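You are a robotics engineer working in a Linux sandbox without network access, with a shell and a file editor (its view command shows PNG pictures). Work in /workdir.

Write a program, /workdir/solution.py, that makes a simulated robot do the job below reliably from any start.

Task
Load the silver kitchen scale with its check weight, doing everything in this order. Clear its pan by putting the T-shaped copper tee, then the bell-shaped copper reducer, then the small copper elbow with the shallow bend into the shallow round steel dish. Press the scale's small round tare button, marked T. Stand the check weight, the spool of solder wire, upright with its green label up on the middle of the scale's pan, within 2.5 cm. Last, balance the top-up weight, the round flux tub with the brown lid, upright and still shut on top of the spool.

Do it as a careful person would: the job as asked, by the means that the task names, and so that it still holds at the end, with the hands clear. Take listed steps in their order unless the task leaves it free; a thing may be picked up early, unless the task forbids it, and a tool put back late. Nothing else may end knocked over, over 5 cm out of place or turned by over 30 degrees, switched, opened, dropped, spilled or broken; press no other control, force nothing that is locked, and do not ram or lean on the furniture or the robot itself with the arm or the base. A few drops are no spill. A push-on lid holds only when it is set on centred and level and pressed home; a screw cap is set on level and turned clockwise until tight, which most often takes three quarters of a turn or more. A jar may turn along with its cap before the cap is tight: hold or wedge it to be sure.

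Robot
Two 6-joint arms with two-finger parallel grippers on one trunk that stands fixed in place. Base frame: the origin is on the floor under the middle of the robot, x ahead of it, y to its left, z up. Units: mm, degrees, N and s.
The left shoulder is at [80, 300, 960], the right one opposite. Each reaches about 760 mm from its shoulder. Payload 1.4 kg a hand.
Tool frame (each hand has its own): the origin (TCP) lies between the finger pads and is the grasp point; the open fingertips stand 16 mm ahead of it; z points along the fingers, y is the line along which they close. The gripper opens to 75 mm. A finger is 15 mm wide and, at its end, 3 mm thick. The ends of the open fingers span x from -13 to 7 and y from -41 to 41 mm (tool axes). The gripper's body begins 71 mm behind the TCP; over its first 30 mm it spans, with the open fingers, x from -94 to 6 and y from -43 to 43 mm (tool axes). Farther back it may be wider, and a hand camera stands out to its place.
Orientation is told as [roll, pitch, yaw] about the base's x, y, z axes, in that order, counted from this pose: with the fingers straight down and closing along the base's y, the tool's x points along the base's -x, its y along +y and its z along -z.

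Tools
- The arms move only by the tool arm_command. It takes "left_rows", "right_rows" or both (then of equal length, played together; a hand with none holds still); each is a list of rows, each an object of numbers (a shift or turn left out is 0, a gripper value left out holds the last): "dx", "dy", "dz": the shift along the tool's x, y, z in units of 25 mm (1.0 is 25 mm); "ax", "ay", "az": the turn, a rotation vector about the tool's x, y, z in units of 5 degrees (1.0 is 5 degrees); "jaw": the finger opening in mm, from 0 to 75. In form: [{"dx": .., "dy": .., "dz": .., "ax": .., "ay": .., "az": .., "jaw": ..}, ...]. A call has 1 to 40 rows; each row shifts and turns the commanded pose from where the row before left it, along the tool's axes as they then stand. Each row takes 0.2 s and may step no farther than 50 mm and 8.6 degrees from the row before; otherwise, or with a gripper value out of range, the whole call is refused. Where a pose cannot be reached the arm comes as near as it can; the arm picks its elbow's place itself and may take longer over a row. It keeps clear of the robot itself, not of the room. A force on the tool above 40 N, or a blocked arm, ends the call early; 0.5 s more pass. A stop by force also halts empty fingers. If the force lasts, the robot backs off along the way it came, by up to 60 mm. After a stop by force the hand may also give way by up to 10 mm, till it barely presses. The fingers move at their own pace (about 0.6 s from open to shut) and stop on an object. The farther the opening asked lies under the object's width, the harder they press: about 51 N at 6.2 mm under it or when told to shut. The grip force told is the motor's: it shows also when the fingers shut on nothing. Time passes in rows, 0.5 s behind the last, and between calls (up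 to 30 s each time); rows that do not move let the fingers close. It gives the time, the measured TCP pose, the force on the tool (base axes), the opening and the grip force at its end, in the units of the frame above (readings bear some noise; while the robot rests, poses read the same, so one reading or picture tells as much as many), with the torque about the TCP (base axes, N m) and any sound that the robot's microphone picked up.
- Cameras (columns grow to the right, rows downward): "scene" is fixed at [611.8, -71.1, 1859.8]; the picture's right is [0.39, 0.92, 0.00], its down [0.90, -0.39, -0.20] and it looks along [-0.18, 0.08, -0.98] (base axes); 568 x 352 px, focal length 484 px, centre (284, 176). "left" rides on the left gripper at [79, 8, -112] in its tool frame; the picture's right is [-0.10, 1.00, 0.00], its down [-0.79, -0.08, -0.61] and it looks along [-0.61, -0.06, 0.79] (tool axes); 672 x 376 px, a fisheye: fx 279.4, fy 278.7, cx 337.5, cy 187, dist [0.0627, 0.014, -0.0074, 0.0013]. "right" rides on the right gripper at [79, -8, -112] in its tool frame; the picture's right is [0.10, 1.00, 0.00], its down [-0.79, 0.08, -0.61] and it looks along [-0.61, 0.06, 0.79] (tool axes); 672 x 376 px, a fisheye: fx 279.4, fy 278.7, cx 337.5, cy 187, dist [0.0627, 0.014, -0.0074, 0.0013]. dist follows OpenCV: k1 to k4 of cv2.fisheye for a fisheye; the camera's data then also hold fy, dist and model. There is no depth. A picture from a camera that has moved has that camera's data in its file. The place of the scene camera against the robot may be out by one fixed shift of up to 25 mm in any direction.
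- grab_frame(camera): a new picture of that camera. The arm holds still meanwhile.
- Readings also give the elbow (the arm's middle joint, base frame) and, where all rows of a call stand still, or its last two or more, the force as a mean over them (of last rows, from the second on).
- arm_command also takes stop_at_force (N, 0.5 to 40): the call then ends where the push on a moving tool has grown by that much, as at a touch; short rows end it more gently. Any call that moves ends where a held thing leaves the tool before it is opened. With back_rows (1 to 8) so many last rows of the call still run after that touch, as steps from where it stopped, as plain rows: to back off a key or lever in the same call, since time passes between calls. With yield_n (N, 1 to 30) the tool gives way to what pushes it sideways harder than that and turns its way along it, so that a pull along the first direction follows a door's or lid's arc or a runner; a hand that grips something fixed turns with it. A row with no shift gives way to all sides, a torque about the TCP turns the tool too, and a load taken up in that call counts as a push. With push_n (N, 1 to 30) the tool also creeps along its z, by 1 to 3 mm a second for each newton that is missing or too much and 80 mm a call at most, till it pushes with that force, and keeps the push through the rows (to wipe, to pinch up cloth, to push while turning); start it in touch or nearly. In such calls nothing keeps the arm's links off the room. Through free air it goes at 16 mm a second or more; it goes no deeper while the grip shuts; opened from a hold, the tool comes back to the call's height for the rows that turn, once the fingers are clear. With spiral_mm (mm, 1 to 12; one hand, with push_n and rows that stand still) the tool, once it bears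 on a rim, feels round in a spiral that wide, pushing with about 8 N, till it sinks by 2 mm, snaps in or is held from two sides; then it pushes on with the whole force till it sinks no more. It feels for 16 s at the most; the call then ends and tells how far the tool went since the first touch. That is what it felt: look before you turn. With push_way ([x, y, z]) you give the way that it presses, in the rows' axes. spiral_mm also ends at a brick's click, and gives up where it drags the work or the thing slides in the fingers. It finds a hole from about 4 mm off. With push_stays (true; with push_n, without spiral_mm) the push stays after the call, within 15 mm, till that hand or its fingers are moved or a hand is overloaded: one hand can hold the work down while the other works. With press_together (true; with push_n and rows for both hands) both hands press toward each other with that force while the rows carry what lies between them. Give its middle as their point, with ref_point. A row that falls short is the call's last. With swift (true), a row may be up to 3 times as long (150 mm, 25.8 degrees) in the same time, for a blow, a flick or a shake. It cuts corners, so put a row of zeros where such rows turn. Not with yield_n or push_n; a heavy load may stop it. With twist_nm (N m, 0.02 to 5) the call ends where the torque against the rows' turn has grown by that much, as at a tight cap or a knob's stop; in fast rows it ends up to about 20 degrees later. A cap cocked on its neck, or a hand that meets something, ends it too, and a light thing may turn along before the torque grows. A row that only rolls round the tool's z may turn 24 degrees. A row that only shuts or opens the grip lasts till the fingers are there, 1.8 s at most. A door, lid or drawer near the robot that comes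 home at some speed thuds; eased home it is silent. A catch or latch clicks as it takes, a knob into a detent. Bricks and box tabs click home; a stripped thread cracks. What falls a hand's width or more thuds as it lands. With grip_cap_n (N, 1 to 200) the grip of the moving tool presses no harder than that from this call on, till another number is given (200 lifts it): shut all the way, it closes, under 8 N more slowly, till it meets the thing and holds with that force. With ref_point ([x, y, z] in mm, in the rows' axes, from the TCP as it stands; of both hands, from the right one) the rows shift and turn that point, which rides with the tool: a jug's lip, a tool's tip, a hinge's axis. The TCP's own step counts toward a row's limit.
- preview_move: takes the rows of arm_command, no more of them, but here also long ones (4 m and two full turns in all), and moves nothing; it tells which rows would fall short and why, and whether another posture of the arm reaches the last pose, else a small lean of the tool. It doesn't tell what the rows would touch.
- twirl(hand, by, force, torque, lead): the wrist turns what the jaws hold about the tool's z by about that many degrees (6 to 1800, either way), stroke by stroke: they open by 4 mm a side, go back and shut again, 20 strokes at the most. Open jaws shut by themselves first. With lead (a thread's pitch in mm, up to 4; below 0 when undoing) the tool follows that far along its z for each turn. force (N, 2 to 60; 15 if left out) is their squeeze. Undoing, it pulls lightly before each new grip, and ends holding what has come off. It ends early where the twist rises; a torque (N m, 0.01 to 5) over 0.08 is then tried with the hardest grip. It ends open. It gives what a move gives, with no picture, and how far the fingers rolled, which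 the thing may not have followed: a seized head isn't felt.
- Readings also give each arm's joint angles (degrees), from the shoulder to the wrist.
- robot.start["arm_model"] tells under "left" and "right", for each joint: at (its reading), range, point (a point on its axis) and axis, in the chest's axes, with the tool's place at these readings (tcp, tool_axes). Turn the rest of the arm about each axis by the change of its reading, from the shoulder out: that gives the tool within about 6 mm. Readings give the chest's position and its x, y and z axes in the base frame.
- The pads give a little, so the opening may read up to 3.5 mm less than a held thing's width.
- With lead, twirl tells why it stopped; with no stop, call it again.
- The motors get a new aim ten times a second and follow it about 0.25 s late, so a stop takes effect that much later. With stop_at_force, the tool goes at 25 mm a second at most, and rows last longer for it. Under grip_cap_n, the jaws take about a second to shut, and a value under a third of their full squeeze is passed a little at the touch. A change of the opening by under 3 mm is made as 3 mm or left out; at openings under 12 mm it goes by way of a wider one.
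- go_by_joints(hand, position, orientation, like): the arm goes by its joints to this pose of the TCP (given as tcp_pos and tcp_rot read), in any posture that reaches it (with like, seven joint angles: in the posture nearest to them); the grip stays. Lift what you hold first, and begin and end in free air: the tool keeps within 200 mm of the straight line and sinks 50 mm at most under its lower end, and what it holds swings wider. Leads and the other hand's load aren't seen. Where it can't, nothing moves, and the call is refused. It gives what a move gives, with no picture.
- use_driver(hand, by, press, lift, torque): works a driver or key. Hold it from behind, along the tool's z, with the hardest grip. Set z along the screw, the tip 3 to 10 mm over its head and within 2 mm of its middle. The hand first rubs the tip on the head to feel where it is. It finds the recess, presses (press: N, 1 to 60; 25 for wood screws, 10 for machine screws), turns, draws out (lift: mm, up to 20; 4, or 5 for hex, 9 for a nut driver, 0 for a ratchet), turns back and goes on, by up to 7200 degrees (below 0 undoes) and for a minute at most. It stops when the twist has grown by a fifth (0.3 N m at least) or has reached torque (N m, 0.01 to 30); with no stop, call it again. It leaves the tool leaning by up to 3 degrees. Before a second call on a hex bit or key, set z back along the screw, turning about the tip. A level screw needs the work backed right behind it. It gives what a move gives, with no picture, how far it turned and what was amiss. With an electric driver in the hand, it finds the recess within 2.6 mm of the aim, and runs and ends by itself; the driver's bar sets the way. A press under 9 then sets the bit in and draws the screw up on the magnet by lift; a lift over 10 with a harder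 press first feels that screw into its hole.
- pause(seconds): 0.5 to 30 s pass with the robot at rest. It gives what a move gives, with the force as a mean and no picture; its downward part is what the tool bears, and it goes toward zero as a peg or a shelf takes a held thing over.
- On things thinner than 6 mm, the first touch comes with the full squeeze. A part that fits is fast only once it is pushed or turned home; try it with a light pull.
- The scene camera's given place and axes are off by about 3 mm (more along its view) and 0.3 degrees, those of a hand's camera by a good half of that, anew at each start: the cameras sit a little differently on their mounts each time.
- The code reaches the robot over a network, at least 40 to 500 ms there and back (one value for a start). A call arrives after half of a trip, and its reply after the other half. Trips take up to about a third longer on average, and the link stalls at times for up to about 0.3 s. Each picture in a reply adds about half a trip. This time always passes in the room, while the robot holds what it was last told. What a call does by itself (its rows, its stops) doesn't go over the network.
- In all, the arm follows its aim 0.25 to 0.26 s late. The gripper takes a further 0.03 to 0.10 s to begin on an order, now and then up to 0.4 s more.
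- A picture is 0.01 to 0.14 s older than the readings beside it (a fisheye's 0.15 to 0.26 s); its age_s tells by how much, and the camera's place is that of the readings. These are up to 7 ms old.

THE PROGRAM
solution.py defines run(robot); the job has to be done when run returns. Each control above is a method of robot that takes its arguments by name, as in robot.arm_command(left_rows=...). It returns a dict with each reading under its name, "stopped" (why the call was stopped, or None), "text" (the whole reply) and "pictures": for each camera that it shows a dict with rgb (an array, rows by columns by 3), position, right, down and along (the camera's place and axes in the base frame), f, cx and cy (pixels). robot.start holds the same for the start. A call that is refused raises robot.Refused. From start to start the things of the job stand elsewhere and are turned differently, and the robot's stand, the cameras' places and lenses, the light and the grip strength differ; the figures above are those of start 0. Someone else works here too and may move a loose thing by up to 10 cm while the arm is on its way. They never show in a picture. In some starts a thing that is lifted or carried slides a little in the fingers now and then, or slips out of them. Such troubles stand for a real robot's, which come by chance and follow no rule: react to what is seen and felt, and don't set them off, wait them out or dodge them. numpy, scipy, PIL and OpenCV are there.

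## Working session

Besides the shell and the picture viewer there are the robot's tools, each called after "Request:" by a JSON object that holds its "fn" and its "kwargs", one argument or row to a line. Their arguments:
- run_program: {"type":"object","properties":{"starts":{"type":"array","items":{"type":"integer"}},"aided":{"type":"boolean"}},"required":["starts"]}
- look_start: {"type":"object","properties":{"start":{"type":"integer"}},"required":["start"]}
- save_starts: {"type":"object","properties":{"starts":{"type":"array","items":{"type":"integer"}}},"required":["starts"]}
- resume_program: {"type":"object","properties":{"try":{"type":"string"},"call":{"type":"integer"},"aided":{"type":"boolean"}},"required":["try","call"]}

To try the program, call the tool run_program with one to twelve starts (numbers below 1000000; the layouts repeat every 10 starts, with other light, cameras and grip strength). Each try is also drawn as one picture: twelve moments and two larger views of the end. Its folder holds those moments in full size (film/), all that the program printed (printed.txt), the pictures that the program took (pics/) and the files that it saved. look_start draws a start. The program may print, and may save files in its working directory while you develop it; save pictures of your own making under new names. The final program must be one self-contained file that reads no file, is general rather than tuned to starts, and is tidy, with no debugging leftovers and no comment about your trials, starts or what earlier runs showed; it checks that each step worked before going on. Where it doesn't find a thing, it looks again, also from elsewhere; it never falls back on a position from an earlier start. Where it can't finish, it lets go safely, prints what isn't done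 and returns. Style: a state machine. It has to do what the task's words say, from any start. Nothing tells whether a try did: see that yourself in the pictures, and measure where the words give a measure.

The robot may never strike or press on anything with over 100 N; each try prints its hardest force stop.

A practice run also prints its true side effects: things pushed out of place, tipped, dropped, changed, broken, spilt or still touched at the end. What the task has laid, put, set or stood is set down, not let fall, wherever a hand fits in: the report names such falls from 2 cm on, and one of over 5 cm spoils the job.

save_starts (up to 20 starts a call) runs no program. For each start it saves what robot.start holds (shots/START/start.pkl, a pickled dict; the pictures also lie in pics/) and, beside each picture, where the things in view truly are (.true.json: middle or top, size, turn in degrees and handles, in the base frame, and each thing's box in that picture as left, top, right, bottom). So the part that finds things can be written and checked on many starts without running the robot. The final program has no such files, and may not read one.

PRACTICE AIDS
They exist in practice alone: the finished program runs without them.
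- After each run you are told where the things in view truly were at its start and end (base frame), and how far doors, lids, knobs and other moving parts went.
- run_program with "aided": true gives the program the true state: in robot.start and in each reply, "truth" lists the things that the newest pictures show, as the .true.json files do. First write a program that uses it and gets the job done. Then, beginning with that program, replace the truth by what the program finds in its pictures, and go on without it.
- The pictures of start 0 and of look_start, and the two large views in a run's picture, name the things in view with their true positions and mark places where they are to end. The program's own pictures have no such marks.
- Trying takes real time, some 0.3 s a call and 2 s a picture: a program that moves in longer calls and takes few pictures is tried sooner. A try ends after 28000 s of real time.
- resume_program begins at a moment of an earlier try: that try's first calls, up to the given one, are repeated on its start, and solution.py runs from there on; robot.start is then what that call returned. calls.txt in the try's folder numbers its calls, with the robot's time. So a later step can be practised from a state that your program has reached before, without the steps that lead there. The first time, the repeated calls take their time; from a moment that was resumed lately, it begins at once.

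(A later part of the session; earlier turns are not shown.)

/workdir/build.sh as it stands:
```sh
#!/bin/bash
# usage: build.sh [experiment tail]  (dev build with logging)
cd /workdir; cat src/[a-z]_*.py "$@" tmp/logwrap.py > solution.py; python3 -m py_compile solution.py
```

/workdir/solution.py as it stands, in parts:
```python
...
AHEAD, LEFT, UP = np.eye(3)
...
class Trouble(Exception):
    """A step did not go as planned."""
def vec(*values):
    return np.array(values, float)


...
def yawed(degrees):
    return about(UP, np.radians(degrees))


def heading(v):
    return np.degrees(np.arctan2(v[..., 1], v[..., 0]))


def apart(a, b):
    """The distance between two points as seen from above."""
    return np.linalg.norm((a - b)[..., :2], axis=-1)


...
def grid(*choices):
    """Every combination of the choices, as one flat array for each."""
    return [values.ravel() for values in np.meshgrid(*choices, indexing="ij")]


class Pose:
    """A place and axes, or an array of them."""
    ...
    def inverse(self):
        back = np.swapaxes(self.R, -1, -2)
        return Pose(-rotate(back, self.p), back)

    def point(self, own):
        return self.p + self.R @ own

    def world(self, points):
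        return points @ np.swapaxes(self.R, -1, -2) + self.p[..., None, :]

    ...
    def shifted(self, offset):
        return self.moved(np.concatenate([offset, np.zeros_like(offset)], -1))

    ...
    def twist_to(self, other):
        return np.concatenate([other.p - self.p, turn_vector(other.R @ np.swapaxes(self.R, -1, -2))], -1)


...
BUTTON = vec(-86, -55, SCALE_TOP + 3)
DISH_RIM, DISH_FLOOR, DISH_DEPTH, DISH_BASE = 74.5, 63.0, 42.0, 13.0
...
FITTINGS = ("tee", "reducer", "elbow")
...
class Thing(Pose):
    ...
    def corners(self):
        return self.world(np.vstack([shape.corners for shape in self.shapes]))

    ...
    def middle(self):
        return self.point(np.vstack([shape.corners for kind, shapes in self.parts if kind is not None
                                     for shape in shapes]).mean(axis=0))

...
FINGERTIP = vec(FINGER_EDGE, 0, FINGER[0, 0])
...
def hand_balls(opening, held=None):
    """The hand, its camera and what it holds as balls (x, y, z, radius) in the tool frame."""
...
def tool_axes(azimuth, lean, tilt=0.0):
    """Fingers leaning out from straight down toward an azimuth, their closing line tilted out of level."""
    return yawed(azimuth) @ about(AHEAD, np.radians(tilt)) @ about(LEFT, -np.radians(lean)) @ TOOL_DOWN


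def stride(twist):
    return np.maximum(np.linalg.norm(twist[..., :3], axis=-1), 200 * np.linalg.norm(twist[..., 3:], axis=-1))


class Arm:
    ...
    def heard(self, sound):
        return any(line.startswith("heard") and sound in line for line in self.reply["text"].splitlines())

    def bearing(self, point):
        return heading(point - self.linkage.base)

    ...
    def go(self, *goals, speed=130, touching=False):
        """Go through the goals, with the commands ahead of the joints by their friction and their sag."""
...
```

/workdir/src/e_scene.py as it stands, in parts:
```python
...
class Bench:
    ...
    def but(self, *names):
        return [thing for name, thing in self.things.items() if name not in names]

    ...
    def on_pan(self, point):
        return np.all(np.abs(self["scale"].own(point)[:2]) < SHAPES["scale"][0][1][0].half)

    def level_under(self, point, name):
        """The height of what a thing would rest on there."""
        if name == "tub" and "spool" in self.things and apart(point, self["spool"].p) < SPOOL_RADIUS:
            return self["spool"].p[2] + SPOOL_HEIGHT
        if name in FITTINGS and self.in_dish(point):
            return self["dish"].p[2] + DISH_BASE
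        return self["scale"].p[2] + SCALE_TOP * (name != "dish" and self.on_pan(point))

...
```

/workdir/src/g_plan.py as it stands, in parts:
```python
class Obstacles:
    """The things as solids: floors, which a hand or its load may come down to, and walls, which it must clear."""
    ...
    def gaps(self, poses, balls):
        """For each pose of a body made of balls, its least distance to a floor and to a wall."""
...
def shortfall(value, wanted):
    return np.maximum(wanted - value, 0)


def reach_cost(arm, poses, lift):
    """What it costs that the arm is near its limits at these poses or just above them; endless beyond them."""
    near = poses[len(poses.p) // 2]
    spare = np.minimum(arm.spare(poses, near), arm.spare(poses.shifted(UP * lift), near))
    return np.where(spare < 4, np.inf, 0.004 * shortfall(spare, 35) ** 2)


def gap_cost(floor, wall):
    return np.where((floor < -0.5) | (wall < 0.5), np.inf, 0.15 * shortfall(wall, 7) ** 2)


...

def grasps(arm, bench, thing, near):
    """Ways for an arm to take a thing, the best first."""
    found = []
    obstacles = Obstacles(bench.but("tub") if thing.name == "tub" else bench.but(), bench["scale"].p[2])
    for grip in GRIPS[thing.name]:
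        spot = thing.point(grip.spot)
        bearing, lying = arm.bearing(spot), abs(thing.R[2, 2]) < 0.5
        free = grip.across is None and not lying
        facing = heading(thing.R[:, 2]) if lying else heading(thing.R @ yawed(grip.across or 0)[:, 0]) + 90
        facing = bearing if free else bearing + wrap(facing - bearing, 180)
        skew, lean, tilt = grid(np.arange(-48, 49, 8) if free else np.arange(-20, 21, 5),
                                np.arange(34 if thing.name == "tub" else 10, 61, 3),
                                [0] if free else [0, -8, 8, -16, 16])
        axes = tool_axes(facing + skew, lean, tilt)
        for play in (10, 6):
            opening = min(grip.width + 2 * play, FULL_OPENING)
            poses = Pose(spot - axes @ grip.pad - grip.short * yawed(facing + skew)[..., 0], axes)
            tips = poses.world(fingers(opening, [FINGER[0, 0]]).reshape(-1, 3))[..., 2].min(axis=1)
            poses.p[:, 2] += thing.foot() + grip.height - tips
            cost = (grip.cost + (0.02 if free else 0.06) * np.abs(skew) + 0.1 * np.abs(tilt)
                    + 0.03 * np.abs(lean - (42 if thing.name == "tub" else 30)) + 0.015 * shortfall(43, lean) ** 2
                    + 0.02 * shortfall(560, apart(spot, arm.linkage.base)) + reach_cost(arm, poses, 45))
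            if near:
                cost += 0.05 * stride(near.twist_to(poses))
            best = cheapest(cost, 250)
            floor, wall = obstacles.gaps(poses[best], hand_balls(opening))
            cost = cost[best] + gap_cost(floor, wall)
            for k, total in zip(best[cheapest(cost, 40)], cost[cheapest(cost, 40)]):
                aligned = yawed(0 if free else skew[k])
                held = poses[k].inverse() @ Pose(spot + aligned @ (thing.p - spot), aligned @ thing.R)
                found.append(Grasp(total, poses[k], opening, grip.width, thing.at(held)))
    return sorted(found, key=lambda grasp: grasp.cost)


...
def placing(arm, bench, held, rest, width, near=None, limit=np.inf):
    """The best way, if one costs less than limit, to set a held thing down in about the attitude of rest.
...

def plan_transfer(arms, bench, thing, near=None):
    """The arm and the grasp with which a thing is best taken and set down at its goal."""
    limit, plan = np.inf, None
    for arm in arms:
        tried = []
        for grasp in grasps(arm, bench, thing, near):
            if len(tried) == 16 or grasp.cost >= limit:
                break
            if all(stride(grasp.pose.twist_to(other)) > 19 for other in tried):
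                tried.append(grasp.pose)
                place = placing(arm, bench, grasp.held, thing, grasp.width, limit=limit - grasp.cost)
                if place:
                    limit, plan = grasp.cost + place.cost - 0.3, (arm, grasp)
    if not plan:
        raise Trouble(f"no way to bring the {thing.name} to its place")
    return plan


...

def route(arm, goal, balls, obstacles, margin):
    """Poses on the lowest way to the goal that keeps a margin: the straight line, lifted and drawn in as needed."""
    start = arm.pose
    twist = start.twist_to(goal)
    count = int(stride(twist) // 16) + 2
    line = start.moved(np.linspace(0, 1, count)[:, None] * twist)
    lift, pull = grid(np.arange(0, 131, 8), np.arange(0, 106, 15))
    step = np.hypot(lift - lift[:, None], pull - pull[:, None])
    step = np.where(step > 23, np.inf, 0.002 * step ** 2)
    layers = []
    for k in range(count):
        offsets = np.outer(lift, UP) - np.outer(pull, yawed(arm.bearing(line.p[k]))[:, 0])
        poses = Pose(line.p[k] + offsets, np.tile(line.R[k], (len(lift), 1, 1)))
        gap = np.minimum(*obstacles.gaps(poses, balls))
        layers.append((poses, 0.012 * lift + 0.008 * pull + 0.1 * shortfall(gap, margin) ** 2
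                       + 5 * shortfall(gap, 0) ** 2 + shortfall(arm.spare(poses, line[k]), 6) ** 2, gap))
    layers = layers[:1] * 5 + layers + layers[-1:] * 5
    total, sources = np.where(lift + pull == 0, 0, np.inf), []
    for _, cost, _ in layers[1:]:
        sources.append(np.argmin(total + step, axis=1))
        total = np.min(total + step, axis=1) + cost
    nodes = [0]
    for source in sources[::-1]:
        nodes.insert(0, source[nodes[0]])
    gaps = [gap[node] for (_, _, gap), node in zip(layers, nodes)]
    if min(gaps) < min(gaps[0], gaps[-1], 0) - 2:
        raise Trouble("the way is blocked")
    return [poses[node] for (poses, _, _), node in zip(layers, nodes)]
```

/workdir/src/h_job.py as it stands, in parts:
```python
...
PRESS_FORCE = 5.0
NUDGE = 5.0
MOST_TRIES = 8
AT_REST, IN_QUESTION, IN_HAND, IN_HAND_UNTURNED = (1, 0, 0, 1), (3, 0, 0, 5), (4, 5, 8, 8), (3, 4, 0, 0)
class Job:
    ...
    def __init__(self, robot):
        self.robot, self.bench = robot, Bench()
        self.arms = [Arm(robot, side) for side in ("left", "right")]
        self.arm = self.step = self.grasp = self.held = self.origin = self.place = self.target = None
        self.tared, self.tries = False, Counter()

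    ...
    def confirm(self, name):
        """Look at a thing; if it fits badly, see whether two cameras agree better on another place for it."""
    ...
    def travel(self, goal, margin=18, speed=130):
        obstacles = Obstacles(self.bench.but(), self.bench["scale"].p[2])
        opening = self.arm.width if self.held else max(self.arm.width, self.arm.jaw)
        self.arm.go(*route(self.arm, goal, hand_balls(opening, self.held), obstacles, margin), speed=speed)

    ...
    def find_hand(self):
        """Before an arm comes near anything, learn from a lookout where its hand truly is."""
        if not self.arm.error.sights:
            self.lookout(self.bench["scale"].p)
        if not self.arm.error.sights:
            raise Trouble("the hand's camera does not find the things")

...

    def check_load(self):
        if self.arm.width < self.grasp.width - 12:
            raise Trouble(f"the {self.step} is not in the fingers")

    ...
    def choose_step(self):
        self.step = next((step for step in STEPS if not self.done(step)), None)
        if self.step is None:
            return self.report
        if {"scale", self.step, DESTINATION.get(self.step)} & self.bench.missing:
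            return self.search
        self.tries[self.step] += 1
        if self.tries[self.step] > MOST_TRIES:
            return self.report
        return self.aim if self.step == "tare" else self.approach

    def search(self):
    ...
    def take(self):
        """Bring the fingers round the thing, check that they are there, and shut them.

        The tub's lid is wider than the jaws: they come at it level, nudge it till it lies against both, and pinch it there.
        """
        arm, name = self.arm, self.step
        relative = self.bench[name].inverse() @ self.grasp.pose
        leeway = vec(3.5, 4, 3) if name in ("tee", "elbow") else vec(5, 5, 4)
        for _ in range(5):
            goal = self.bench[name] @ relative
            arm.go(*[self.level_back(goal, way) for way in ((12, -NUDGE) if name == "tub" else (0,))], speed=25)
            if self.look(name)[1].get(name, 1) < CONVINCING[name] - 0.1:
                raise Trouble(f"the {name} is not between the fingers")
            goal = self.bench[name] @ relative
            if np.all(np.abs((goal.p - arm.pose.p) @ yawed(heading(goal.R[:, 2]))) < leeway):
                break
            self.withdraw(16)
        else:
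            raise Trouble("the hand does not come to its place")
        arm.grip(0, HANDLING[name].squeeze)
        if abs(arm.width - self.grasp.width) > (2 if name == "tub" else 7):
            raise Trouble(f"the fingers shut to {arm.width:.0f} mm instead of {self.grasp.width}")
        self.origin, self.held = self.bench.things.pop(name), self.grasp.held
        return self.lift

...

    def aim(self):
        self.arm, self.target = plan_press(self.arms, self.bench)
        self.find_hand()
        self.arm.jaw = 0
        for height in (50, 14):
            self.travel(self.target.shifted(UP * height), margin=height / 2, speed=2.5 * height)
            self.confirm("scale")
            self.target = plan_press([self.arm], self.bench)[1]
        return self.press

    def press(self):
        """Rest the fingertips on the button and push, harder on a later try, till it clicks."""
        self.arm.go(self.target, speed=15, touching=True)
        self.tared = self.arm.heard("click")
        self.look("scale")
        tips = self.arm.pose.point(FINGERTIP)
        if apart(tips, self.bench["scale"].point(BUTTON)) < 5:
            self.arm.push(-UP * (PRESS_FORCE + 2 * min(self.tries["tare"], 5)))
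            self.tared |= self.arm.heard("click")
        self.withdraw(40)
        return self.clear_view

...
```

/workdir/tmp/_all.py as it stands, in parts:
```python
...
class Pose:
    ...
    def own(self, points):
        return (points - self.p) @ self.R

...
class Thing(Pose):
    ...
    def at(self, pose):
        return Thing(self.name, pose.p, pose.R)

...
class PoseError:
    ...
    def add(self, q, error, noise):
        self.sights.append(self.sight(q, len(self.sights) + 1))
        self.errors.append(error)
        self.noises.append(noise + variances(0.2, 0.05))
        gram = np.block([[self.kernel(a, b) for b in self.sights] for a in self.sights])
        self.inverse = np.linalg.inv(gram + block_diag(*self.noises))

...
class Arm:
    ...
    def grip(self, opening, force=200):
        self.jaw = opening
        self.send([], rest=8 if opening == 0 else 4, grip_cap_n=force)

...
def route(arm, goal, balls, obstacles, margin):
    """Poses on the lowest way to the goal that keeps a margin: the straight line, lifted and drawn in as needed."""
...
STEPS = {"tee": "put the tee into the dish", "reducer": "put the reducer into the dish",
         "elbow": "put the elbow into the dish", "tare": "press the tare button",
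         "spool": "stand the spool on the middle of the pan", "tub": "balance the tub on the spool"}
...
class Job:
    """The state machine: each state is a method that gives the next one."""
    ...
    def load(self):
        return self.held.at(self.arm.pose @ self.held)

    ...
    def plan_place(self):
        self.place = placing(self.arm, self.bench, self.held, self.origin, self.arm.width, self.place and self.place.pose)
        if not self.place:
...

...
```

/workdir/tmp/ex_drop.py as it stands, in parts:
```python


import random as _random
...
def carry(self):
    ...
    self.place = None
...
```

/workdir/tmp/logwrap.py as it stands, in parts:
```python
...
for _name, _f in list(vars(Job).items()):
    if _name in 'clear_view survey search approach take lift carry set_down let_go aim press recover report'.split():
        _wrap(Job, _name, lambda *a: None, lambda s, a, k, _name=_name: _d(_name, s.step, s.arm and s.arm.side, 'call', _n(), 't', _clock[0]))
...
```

View /workdir/tmp/z0.png

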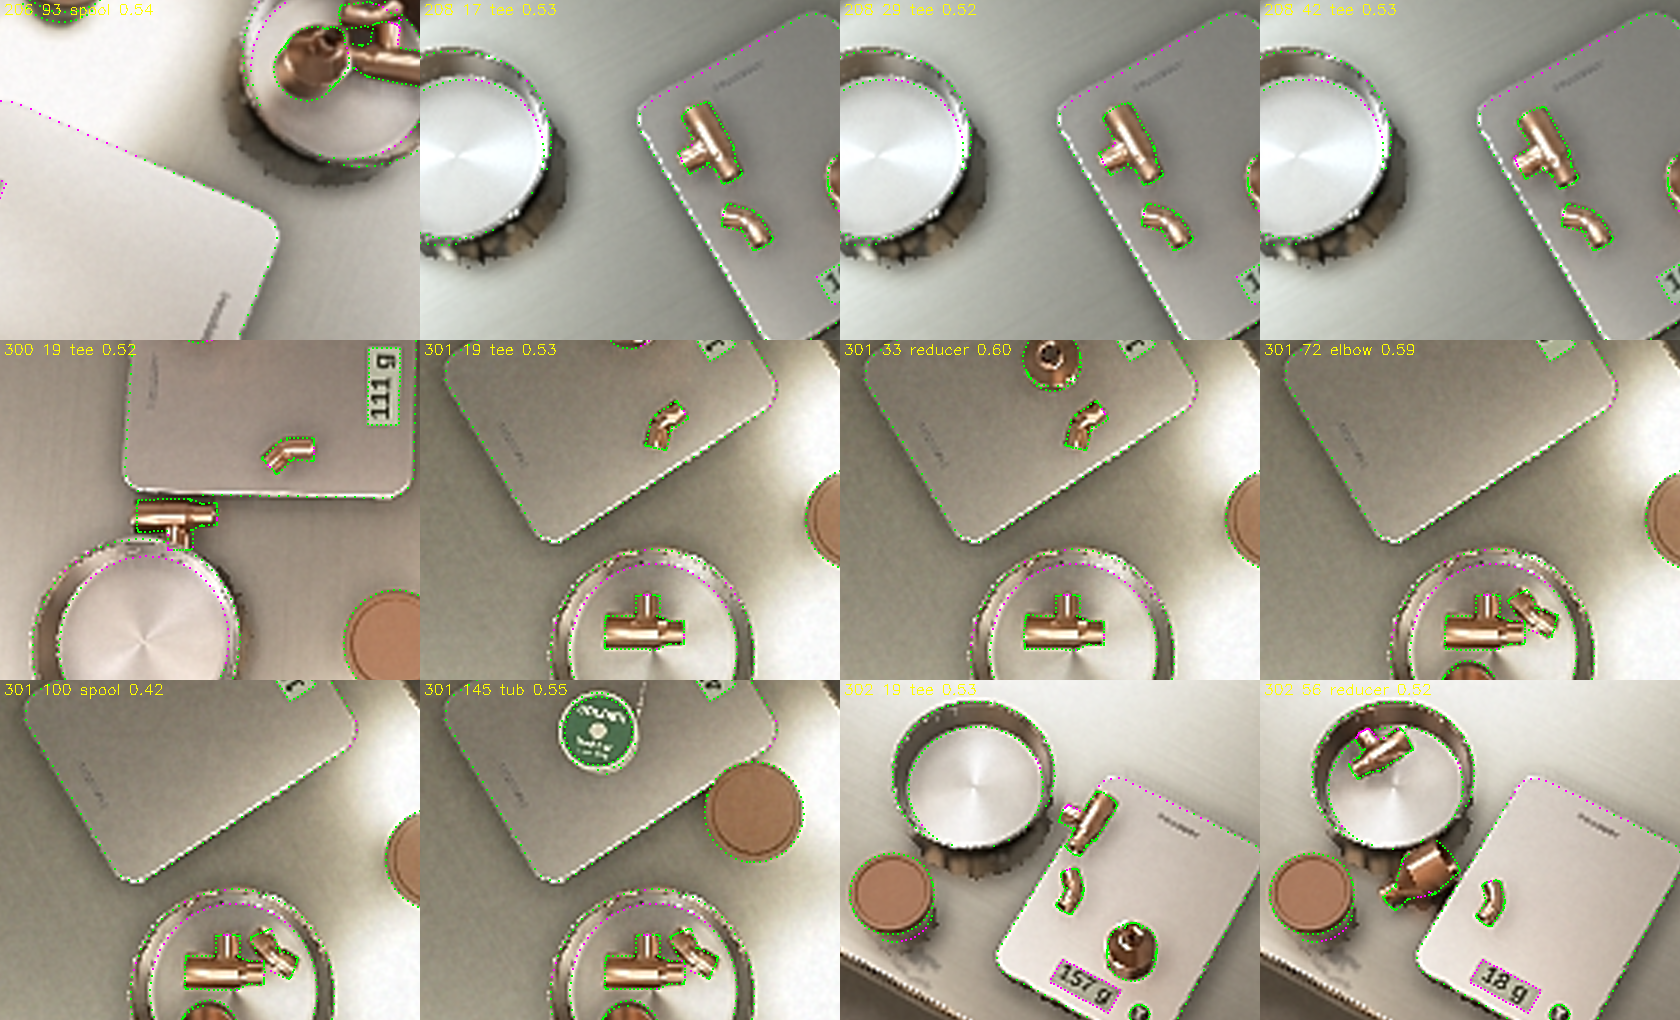

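View /workdir/tmp/z1.png

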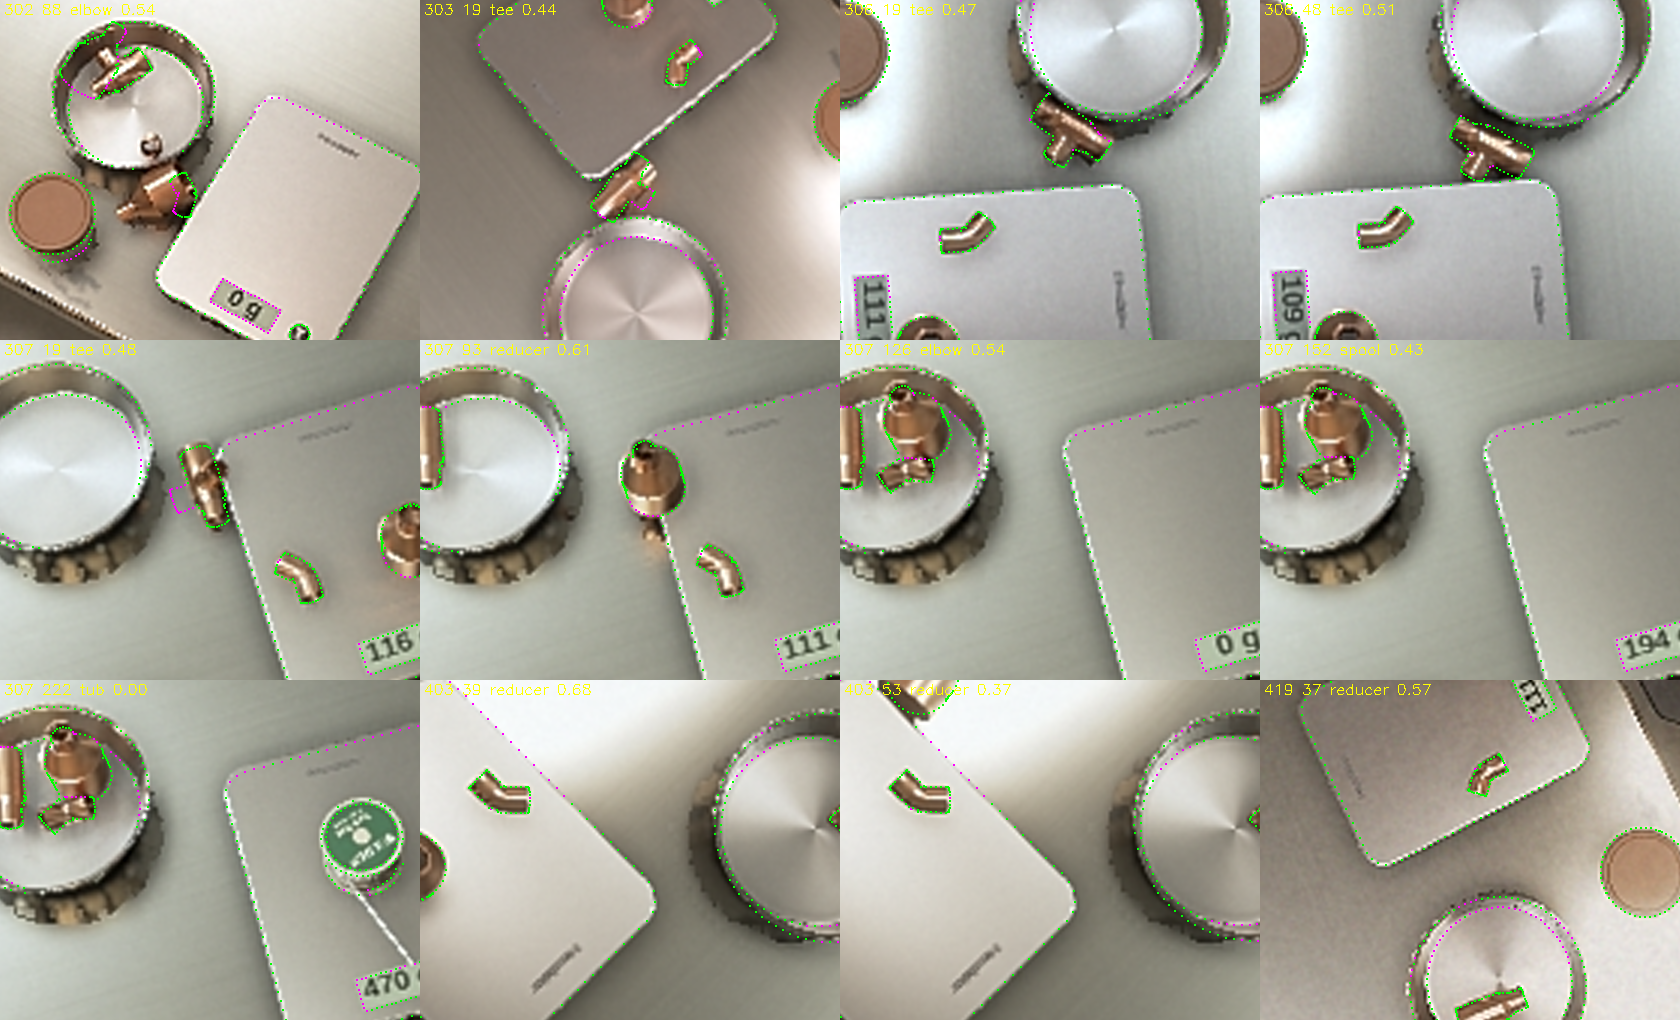

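```bash
cd /workdir; python3 - <<'E'
def sub(path, old, new):
    s=open(path).read(); assert s.count(old)==1,(path,old,s.count(old)); open(path,'w').write(s.replace(old,new))
S='src/e_scene.py'; J='src/h_job.py'; G='src/g_plan.py'
sub(G,'''def gap_cost(floor, wall):
    return np.where((floor < -0.5) | (wall < 0.5), np.inf, 0.15 * shortfall(wall, 7) ** 2)
''','''def gap_cost(floor, wall, give=0):
    """What it costs to come this near to things, which may give way by some mm."""
    cost = 0.15 * shortfall(wall, 7) ** 2 + 0.5 * shortfall(floor, 0) ** 2
    return np.where((floor + give < -0.5) | (wall + give < 0.5), np.inf, cost)
''')
sub(G,'def grasps(arm, bench, thing, near):','def grasps(arm, bench, thing, near, give):')
sub(G,'for play in (10, 6):','for play in (7, 4, 2) if give else (10, 6):')
sub(G,'cost = cost[best] + gap_cost(floor, wall)','cost = cost[best] + gap_cost(floor, wall, give)')
s=open(G).read(); i=s.index('def plan_transfer'); j=s.index('def route')
open(G,'w').write(s[:i]+'''def plan_transfer(arms, bench, thing, near=None, give=0):
    """The arm and the grasp with which a thing is best taken and set down at its goal.

    Where the fingers fit in nowhere, they may wedge themselves in between the thing and its neighbour.
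    """
    limit, plan = np.inf, None
    for arm in arms:
        tried = []
        for grasp in grasps(arm, bench, thing, near, give):
            if len(tried) == 16 or grasp.cost >= limit:
                break
            if all(stride(grasp.pose.twist_to(other)) > 19 for other in tried):
                tried.append(grasp.pose)
                place = placing(arm, bench, grasp.held, thing, grasp.width, limit=limit - grasp.cost)
                if place:
                    limit, plan = grasp.cost + place.cost - 0.3, (arm, grasp)
    if not plan and give:
        raise Trouble(f"no way to bring the {thing.name} to its place")
    return plan or plan_transfer(arms, bench, thing, near, give=9)


def plan_touch(arms, bench, spots, costs):
    """The arm and the pose with which the shut fingertips best come to one of these spots, each with its cost."""
    plans = []
    for arm in arms:
        index, skew, lean = grid(np.arange(len(spots)), np.arange(-30, 31, 10), np.arange(12, 56, 3))
        axes = tool_axes(arm.bearing(spots[index]) + skew, lean)
        poses = Pose(spots[index] - axes @ FINGERTIP, axes)
        wall = Obstacles(bench.but(), bench["scale"].p[2]).gaps(poses, hand_balls(0))[1]
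        cost = costs[index] + 0.02 * np.abs(skew) + 0.05 * lean + reach_cost(arm, poses, 50) + gap_cost(0, wall)
        plans.append((cost.min(), arm, poses[np.argmin(cost)]))
    cost, arm, pose = min(plans, key=lambda plan: plan[0])
    if not np.isfinite(cost):
        raise Trouble("no room for the fingertips")
    return arm, pose


'''+s[j:])
sub(S,'''    def level_under(self''','''    def against_dish(self, name):
        """Whether a thing lies on the bench so near the dish that no finger fits in between."""
        thing = self[name]
        return not self.on_pan(thing.middle()) and apart(thing.corners(), self["dish"].p).min() < DISH_RIM + 15

    def level_under(self''')
sub(J,'''        return self.aim if self.step == "tare" else self.approach
''','''        if self.step in FITTINGS and self.bench.against_dish(self.step) and not self.dish_pushed:
            return self.make_room
        return self.press if self.step == "tare" else self.approach
''')
sub(J,'self.tared, self.tries = False, Counter()','self.tared, self.dish_pushed, self.tries = False, False, Counter()')
sub(J,' = self.place = self.target = None',' = self.place = None')
s=open(J).read(); i=s.index('    def aim(self):'); j=s.index('        self.tared = self.arm.heard("click")')
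open(J,'w').write(s[:i]+'''    def make_room(self):
        """Slide the dish a little away from a fitting that has come to lie against it."""
        dish, turns = self.bench["dish"].p, np.arange(-45, 46, 9)
        ways = yawed(heading(dish - self.bench[self.step].middle()) + turns)[..., 0]
        self.tries["room"] += 1
        self.dish_pushed = self.tries["room"] > 1
        self.point_at("dish", dish - (DISH_RIM + 12) * ways + (DISH_DEPTH - 11) * UP, 0.04 * np.abs(turns) + ways @ AHEAD)
        self.dish_pushed = True
        way = yawed(heading(self.bench["dish"].p - self.arm.pose.point(FINGERTIP)))[:, 0]
        self.arm.go(self.arm.pose.shifted(way * ROOM), speed=20, touching=True)
        self.arm.go(self.arm.pose.shifted(UP * 25 - way * 8), speed=35)
        return self.clear_view

    def press(self):
        """Rest the fingertips on the button and push, harder on a later try, till it clicks."""
        self.point_at("scale", self.bench["scale"].world(BUTTON[None]), vec(0))
'''+s[j:])
sub(J,'''    def check_load(self):''','''    def point_at(self, name, spots, costs):
        """Lower the shut fingertips to the best of these spots by a thing, with looks on the way."""
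        self.arm, pose = plan_touch(self.arms, self.bench, spots, costs)
        relative = self.bench[name].inverse() @ pose
        self.find_hand()
        self.arm.jaw = 0
        for height in (50, 14):
            self.travel((self.bench[name] @ relative).shifted(UP * height), margin=height / 2, speed=2.5 * height)
            self.confirm(name)
        self.arm.go(self.bench[name] @ relative, speed=15, touching=True)

    def check_load(self):''')
sub(J,'NUDGE = 5.0\n','NUDGE, ROOM = 5.0, 40.0\n')
sub(J,'''        leeway = vec(3.5, 4, 3) if name in ("tee", "elbow") else vec(5, 5, 4)
''','''        retries = 0 if name == "tub" else self.tries[name] - 1
        leeway = (vec(3.5, 4, 3) if name in ("tee", "elbow") else vec(5, 5, 4)) + 1.5 * retries
''')
sub(J,'''        if abs(arm.width - self.grasp.width) > (2 if name == "tub" else 7):
''','''        if retries and name in FITTINGS and 14 < arm.width < self.grasp.opening - 2:
            self.grasp = self.grasp._replace(width=arm.width)
        if abs(arm.width - self.grasp.width) > (2 if name == "tub" else 7):
''')
sub(J,'instead of {self.grasp.width}','instead of {self.grasp.width:.0f}')
# simpler once-only logic
sub(J,'''        self.tries["room"] += 1
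        self.dish_pushed = self.tries["room"] > 1
''','''        self.tries["room"] += 1
''')
sub(J,'''        self.dish_pushed = True
''','')
sub(J,' and not self.dish_pushed:',' and not self.tries["room"]:')
sub(J,'self.tared, self.dish_pushed, self.tries = False, False, Counter()','self.tared, self.tries = False, Counter()')
sub('tmp/logwrap.py','let_go aim press','let_go make_room press')
E
cat tmp/plan_test.py | head -50; ./build.sh tmp/ex_drop.py; python3 -m pyflakes solution.py 2>/dev/null | head
```

```text
from dev import *
def desc(arm,p):
    q=arm.linkage.joints(p); lean=np.degrees(np.arccos(-p.R[2,2])); 
    return f'{arm.side[0]} az{heading(p.R[:,1])-90-arm.bearing(p.p):4.0f} ln{lean:3.0f} tl{np.degrees(np.arcsin(p.R[2,1])):3.0f} sp{arm.linkage.spare(q):3.0f}'
def job(a):
    i,seed=a
    class R: start=start_of(i)
    arms=[Arm(R,s) for s in ('left','right')]; B=Bench()
    for t in truth_things(i): B.put(t)
    out=f'{i} '
    if seed:
        rng=np.random.default_rng(seed)
        for _ in range(100):
            d=yawed(rng.uniform(0,360))[:,0]*rng.uniform(50,100); p=B['dish'].p+d
            if SHAPES['scale'][0][1][0].distance(B['scale'].own(p)+UP*10)>80 and apart(p,B['tub'].p)>118: break
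        B['dish'].p=p; out+=f'dish {p[:2]} r{apart(p,arms[0].linkage.base):.0f}'
    for n in ('tee','reducer','elbow','tare','spool','tub'):
        t0=time.time()
        if seed and n=='tare': break
        if n=='tare': arm,p=plan_press(arms,B); out+='\n   tare '+desc(arm,p); continue
        try: arm,g=plan_transfer(arms,B,B[n])
        except Trouble as e: out+=f'\n   {n} FAIL {e}'; del B.things[n]; continue
        th=B[n]; gg=Obstacles(B.but('tub') if n=='tub' else B.but(),890).gaps(g.pose[None],hand_balls(g.opening)); del B.things[n]
        c,p,fall=placing(arm,B,g.held,th,g.width); t1=time.time()-t0
        gp=Obstacles(B.but(),890,DESTINATION[n]).gaps(p[None],hand_balls(release_opening(g.width),g.held))
        arm.read=g.pose.shifted(UP*20); arm.q=arm.linkage.joints(arm.read); t0=time.time(); ob=Obstacles(B.but(),890); balls=hand_balls(g.width,g.held)
        try:
            r=route(arm,p.shifted(UP*HANDLING[n].hover),balls,ob,14); P=Pose([x.p for x in r],[x.R for x in r])
            rs=f'route top {P.p[:,2].max():.0f} gap {np.minimum(*ob.gaps(P,balls)).min():.0f} sp {arm.linkage.spare(arm.linkage.joints(P)).min():.0f}'
        except Trouble as e: rs='FAIL '+str(e)
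        B.things[n]=g.held.at(p@g.held)
        if not seed or g.cost+c>9 or 'FAIL' in rs:
          out+=f'\n   {n:7} c{g.cost:4.1f} w{g.width} o{g.opening:.0f} {desc(arm,g.pose)} gap{gg[1][0]:3.0f} | f{fall:.0f} c{c:4.1f} {desc(arm,p)} gap{gp[1][0]:3.0f} at{((B[n].middle()-B[DESTINATION[n]].p)[:2]).round().astype(int)} {rs} t{t1:.1f} {time.time()-t0:.1f}'
    print(out,flush=True)
if __name__=='__main__':
    import multiprocessing as mp
    jobs=[(i,0) for i in map(int,sys.argv[1].split(','))] if len(sys.argv)<3 else [(k%10,k+1) for k in range(int(sys.argv[2]))]
    mp.Pool(2).map(job,jobs,1)
```

View /workdir/runs/030_start307/film.png

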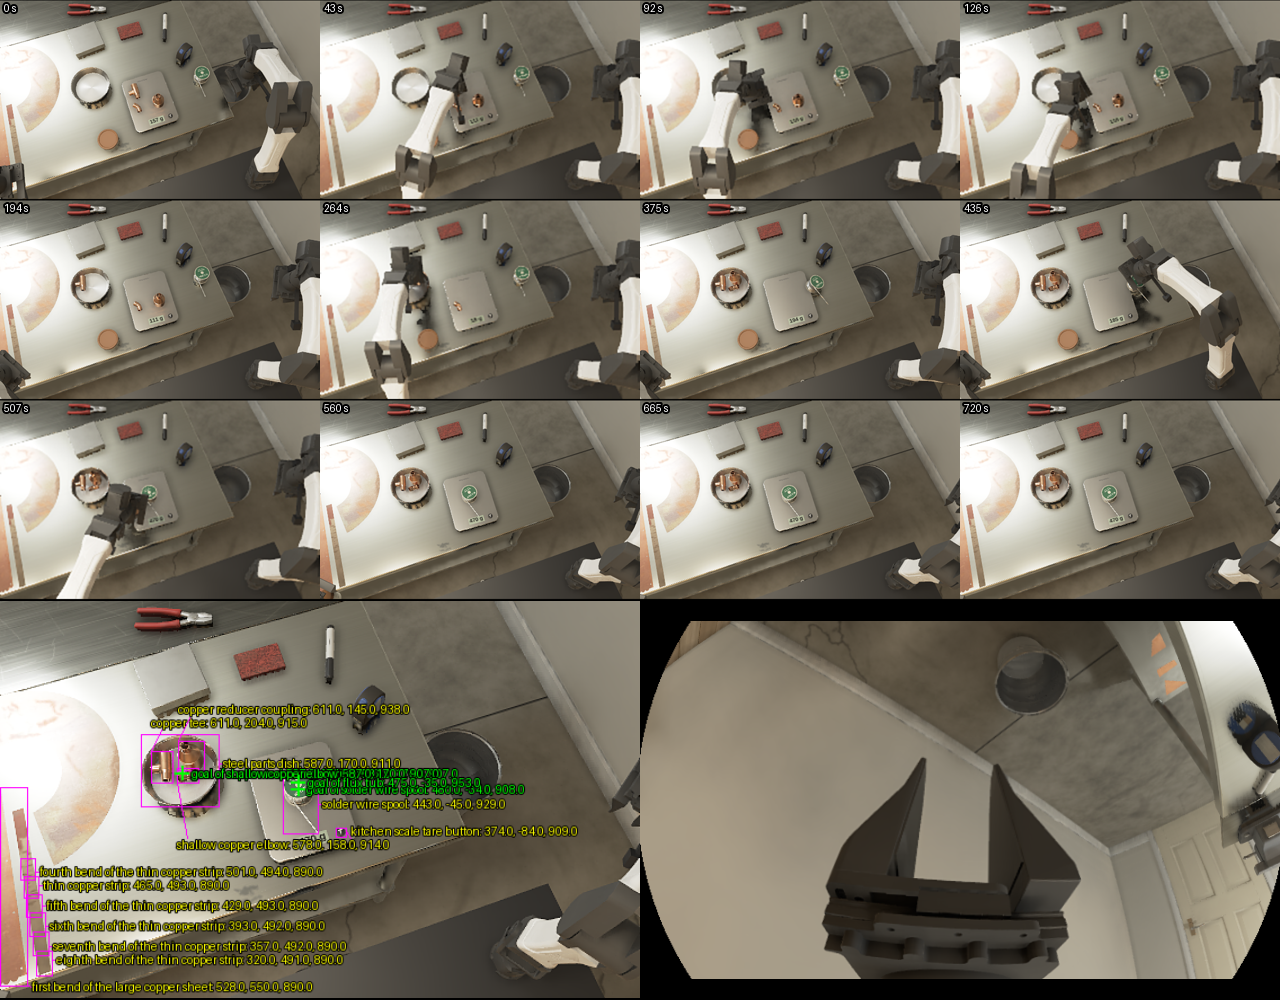

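```bash
cd /workdir; cat > tmp/ex_gap.py <<'E'


import random as _random
_rnd = _random.Random(); _dropped = set(); _carry = Job.carry
_which = _rnd.sample(FITTINGS, 2)
def carry(self):
    if self.step in _dropped or self.step not in _which:
        return _carry(self)
    _dropped.add(self.step)
    self.place = None
    above = self.plan_place()
    obstacles = Obstacles(self.bench.but(), self.bench["scale"].p[2])
    way = route(self.arm, above, hand_balls(self.arm.width, self.held), obstacles, 14)
    mids = [self.held.at(p @ self.held).middle() for p in way]
    ks = [k for k, m in enumerate(mids) if abs(self.bench["scale"].own(m)[1]) > 80 and apart(m, self.bench["dish"].p) > 68]
    k = _rnd.choice(ks or [len(way) // 2])
    self.arm.go(*way[:k + 1], speed=80)
    print("DROP", self.step, np.round(self.bench["scale"].own(self.load().middle())))
    self.arm.grip(min(self.arm.width + 14, 75))
    self.arm.width = 0
    raise Trouble("test drop")
Job.carry = carry
for _k in ("tare", "spool", "tub"): del STEPS[_k]
E
sed -i 's/arm,p=plan_press(arms,B)/arm,p=plan_touch(arms,B,B["scale"].world(BUTTON[None]),vec(0))/' tmp/plan_test.py; (cd tmp; python3 plan_test.py 0,7); ./build.sh tmp/ex_gap.py
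```

```text
0 
   tee     c 1.4 w38 o58 l az  23 ln 46 tl  0 sp 40 gap 10 | f0 c 3.0 l az  -0 ln 46 tl  0 sp 44 gap  5 at[ 6 24] route top 968 gap 14 sp 36 t2.1 0.3
   reducer c 5.4 w43 o63 l az   0 ln 52 tl  0 sp 28 gap 10 | f0 c 2.9 l az -16 ln 52 tl  0 sp 49 gap  5 at[  6 -30] route top 973 gap 13 sp 23 t1.5 0.3
   elbow   c 0.5 w21 o41 l az  48 ln 43 tl  0 sp 42 gap  8 | f0 c 1.3 l az   0 ln 33 tl -0 sp 34 gap  6 at[-36  -6] route top 971 gap 10 sp 22 t3.2 0.2
   tare r az  -0 ln 27 tl  0 sp 42
   spool   c 0.6 w58 o75 r az  -8 ln 43 tl  0 sp 63 gap  9 | f0 c 0.4 r az   0 ln 43 tl  0 sp 29 gap 40 at[18  0] route top 953 gap 14 sp 23 t0.1 0.4
   tub     c 0.0 w74 o75 l az   0 ln 43 tl  0 sp 50 gap 40 | f0 c 0.0 l az  -0 ln 43 tl  0 sp 36 gap 40 at[0 0] route top 996 gap 14 sp 32 t0.1 0.4
7 
   tee     c 0.2 w38 o58 l az  33 ln 37 tl  0 sp 47 gap 10 | f0 c 2.4 l az  -0 ln 37 tl  0 sp 48 gap  6 at[ 6 24] route top 969 gap 16 sp 41 t3.7 0.3
   reducer c 0.2 w43 o63 l az   0 ln 37 tl  0 sp 56 gap 10 | f0 c 1.9 l az -24 ln 37 tl  0 sp 37 gap  6 at[  6 -30] route top 975 gap 14 sp 29 t2.9 0.4
   elbow   c 0.5 w21 o41 l az  59 ln 43 tl  0 sp 39 gap  8 | f0 c 1.0 l az   0 ln 33 tl -0 sp 52 gap  6 at[-36  -6] route top 972 gap 10 sp 34 t3.7 0.2
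   tare r az  -0 ln 21 tl  0 sp 43
   spool   c 0.0 w58 o75 r az  -0 ln 31 tl  0 sp 58 gap  8 | f0 c 0.0 r az   0 ln 31 tl  0 sp 48 gap 40 at[18  0] route top 954 gap 14 sp 44 t0.1 0.4
   tub     c 0.0 w74 o75 l az  -0 ln 43 tl  0 sp 34 gap 40 | f0 c 0.0 l az   0 ln 43 tl  0 sp 59 gap 40 at[0 0] route top 996 gap 14 sp 38 t0.1 0.3
```

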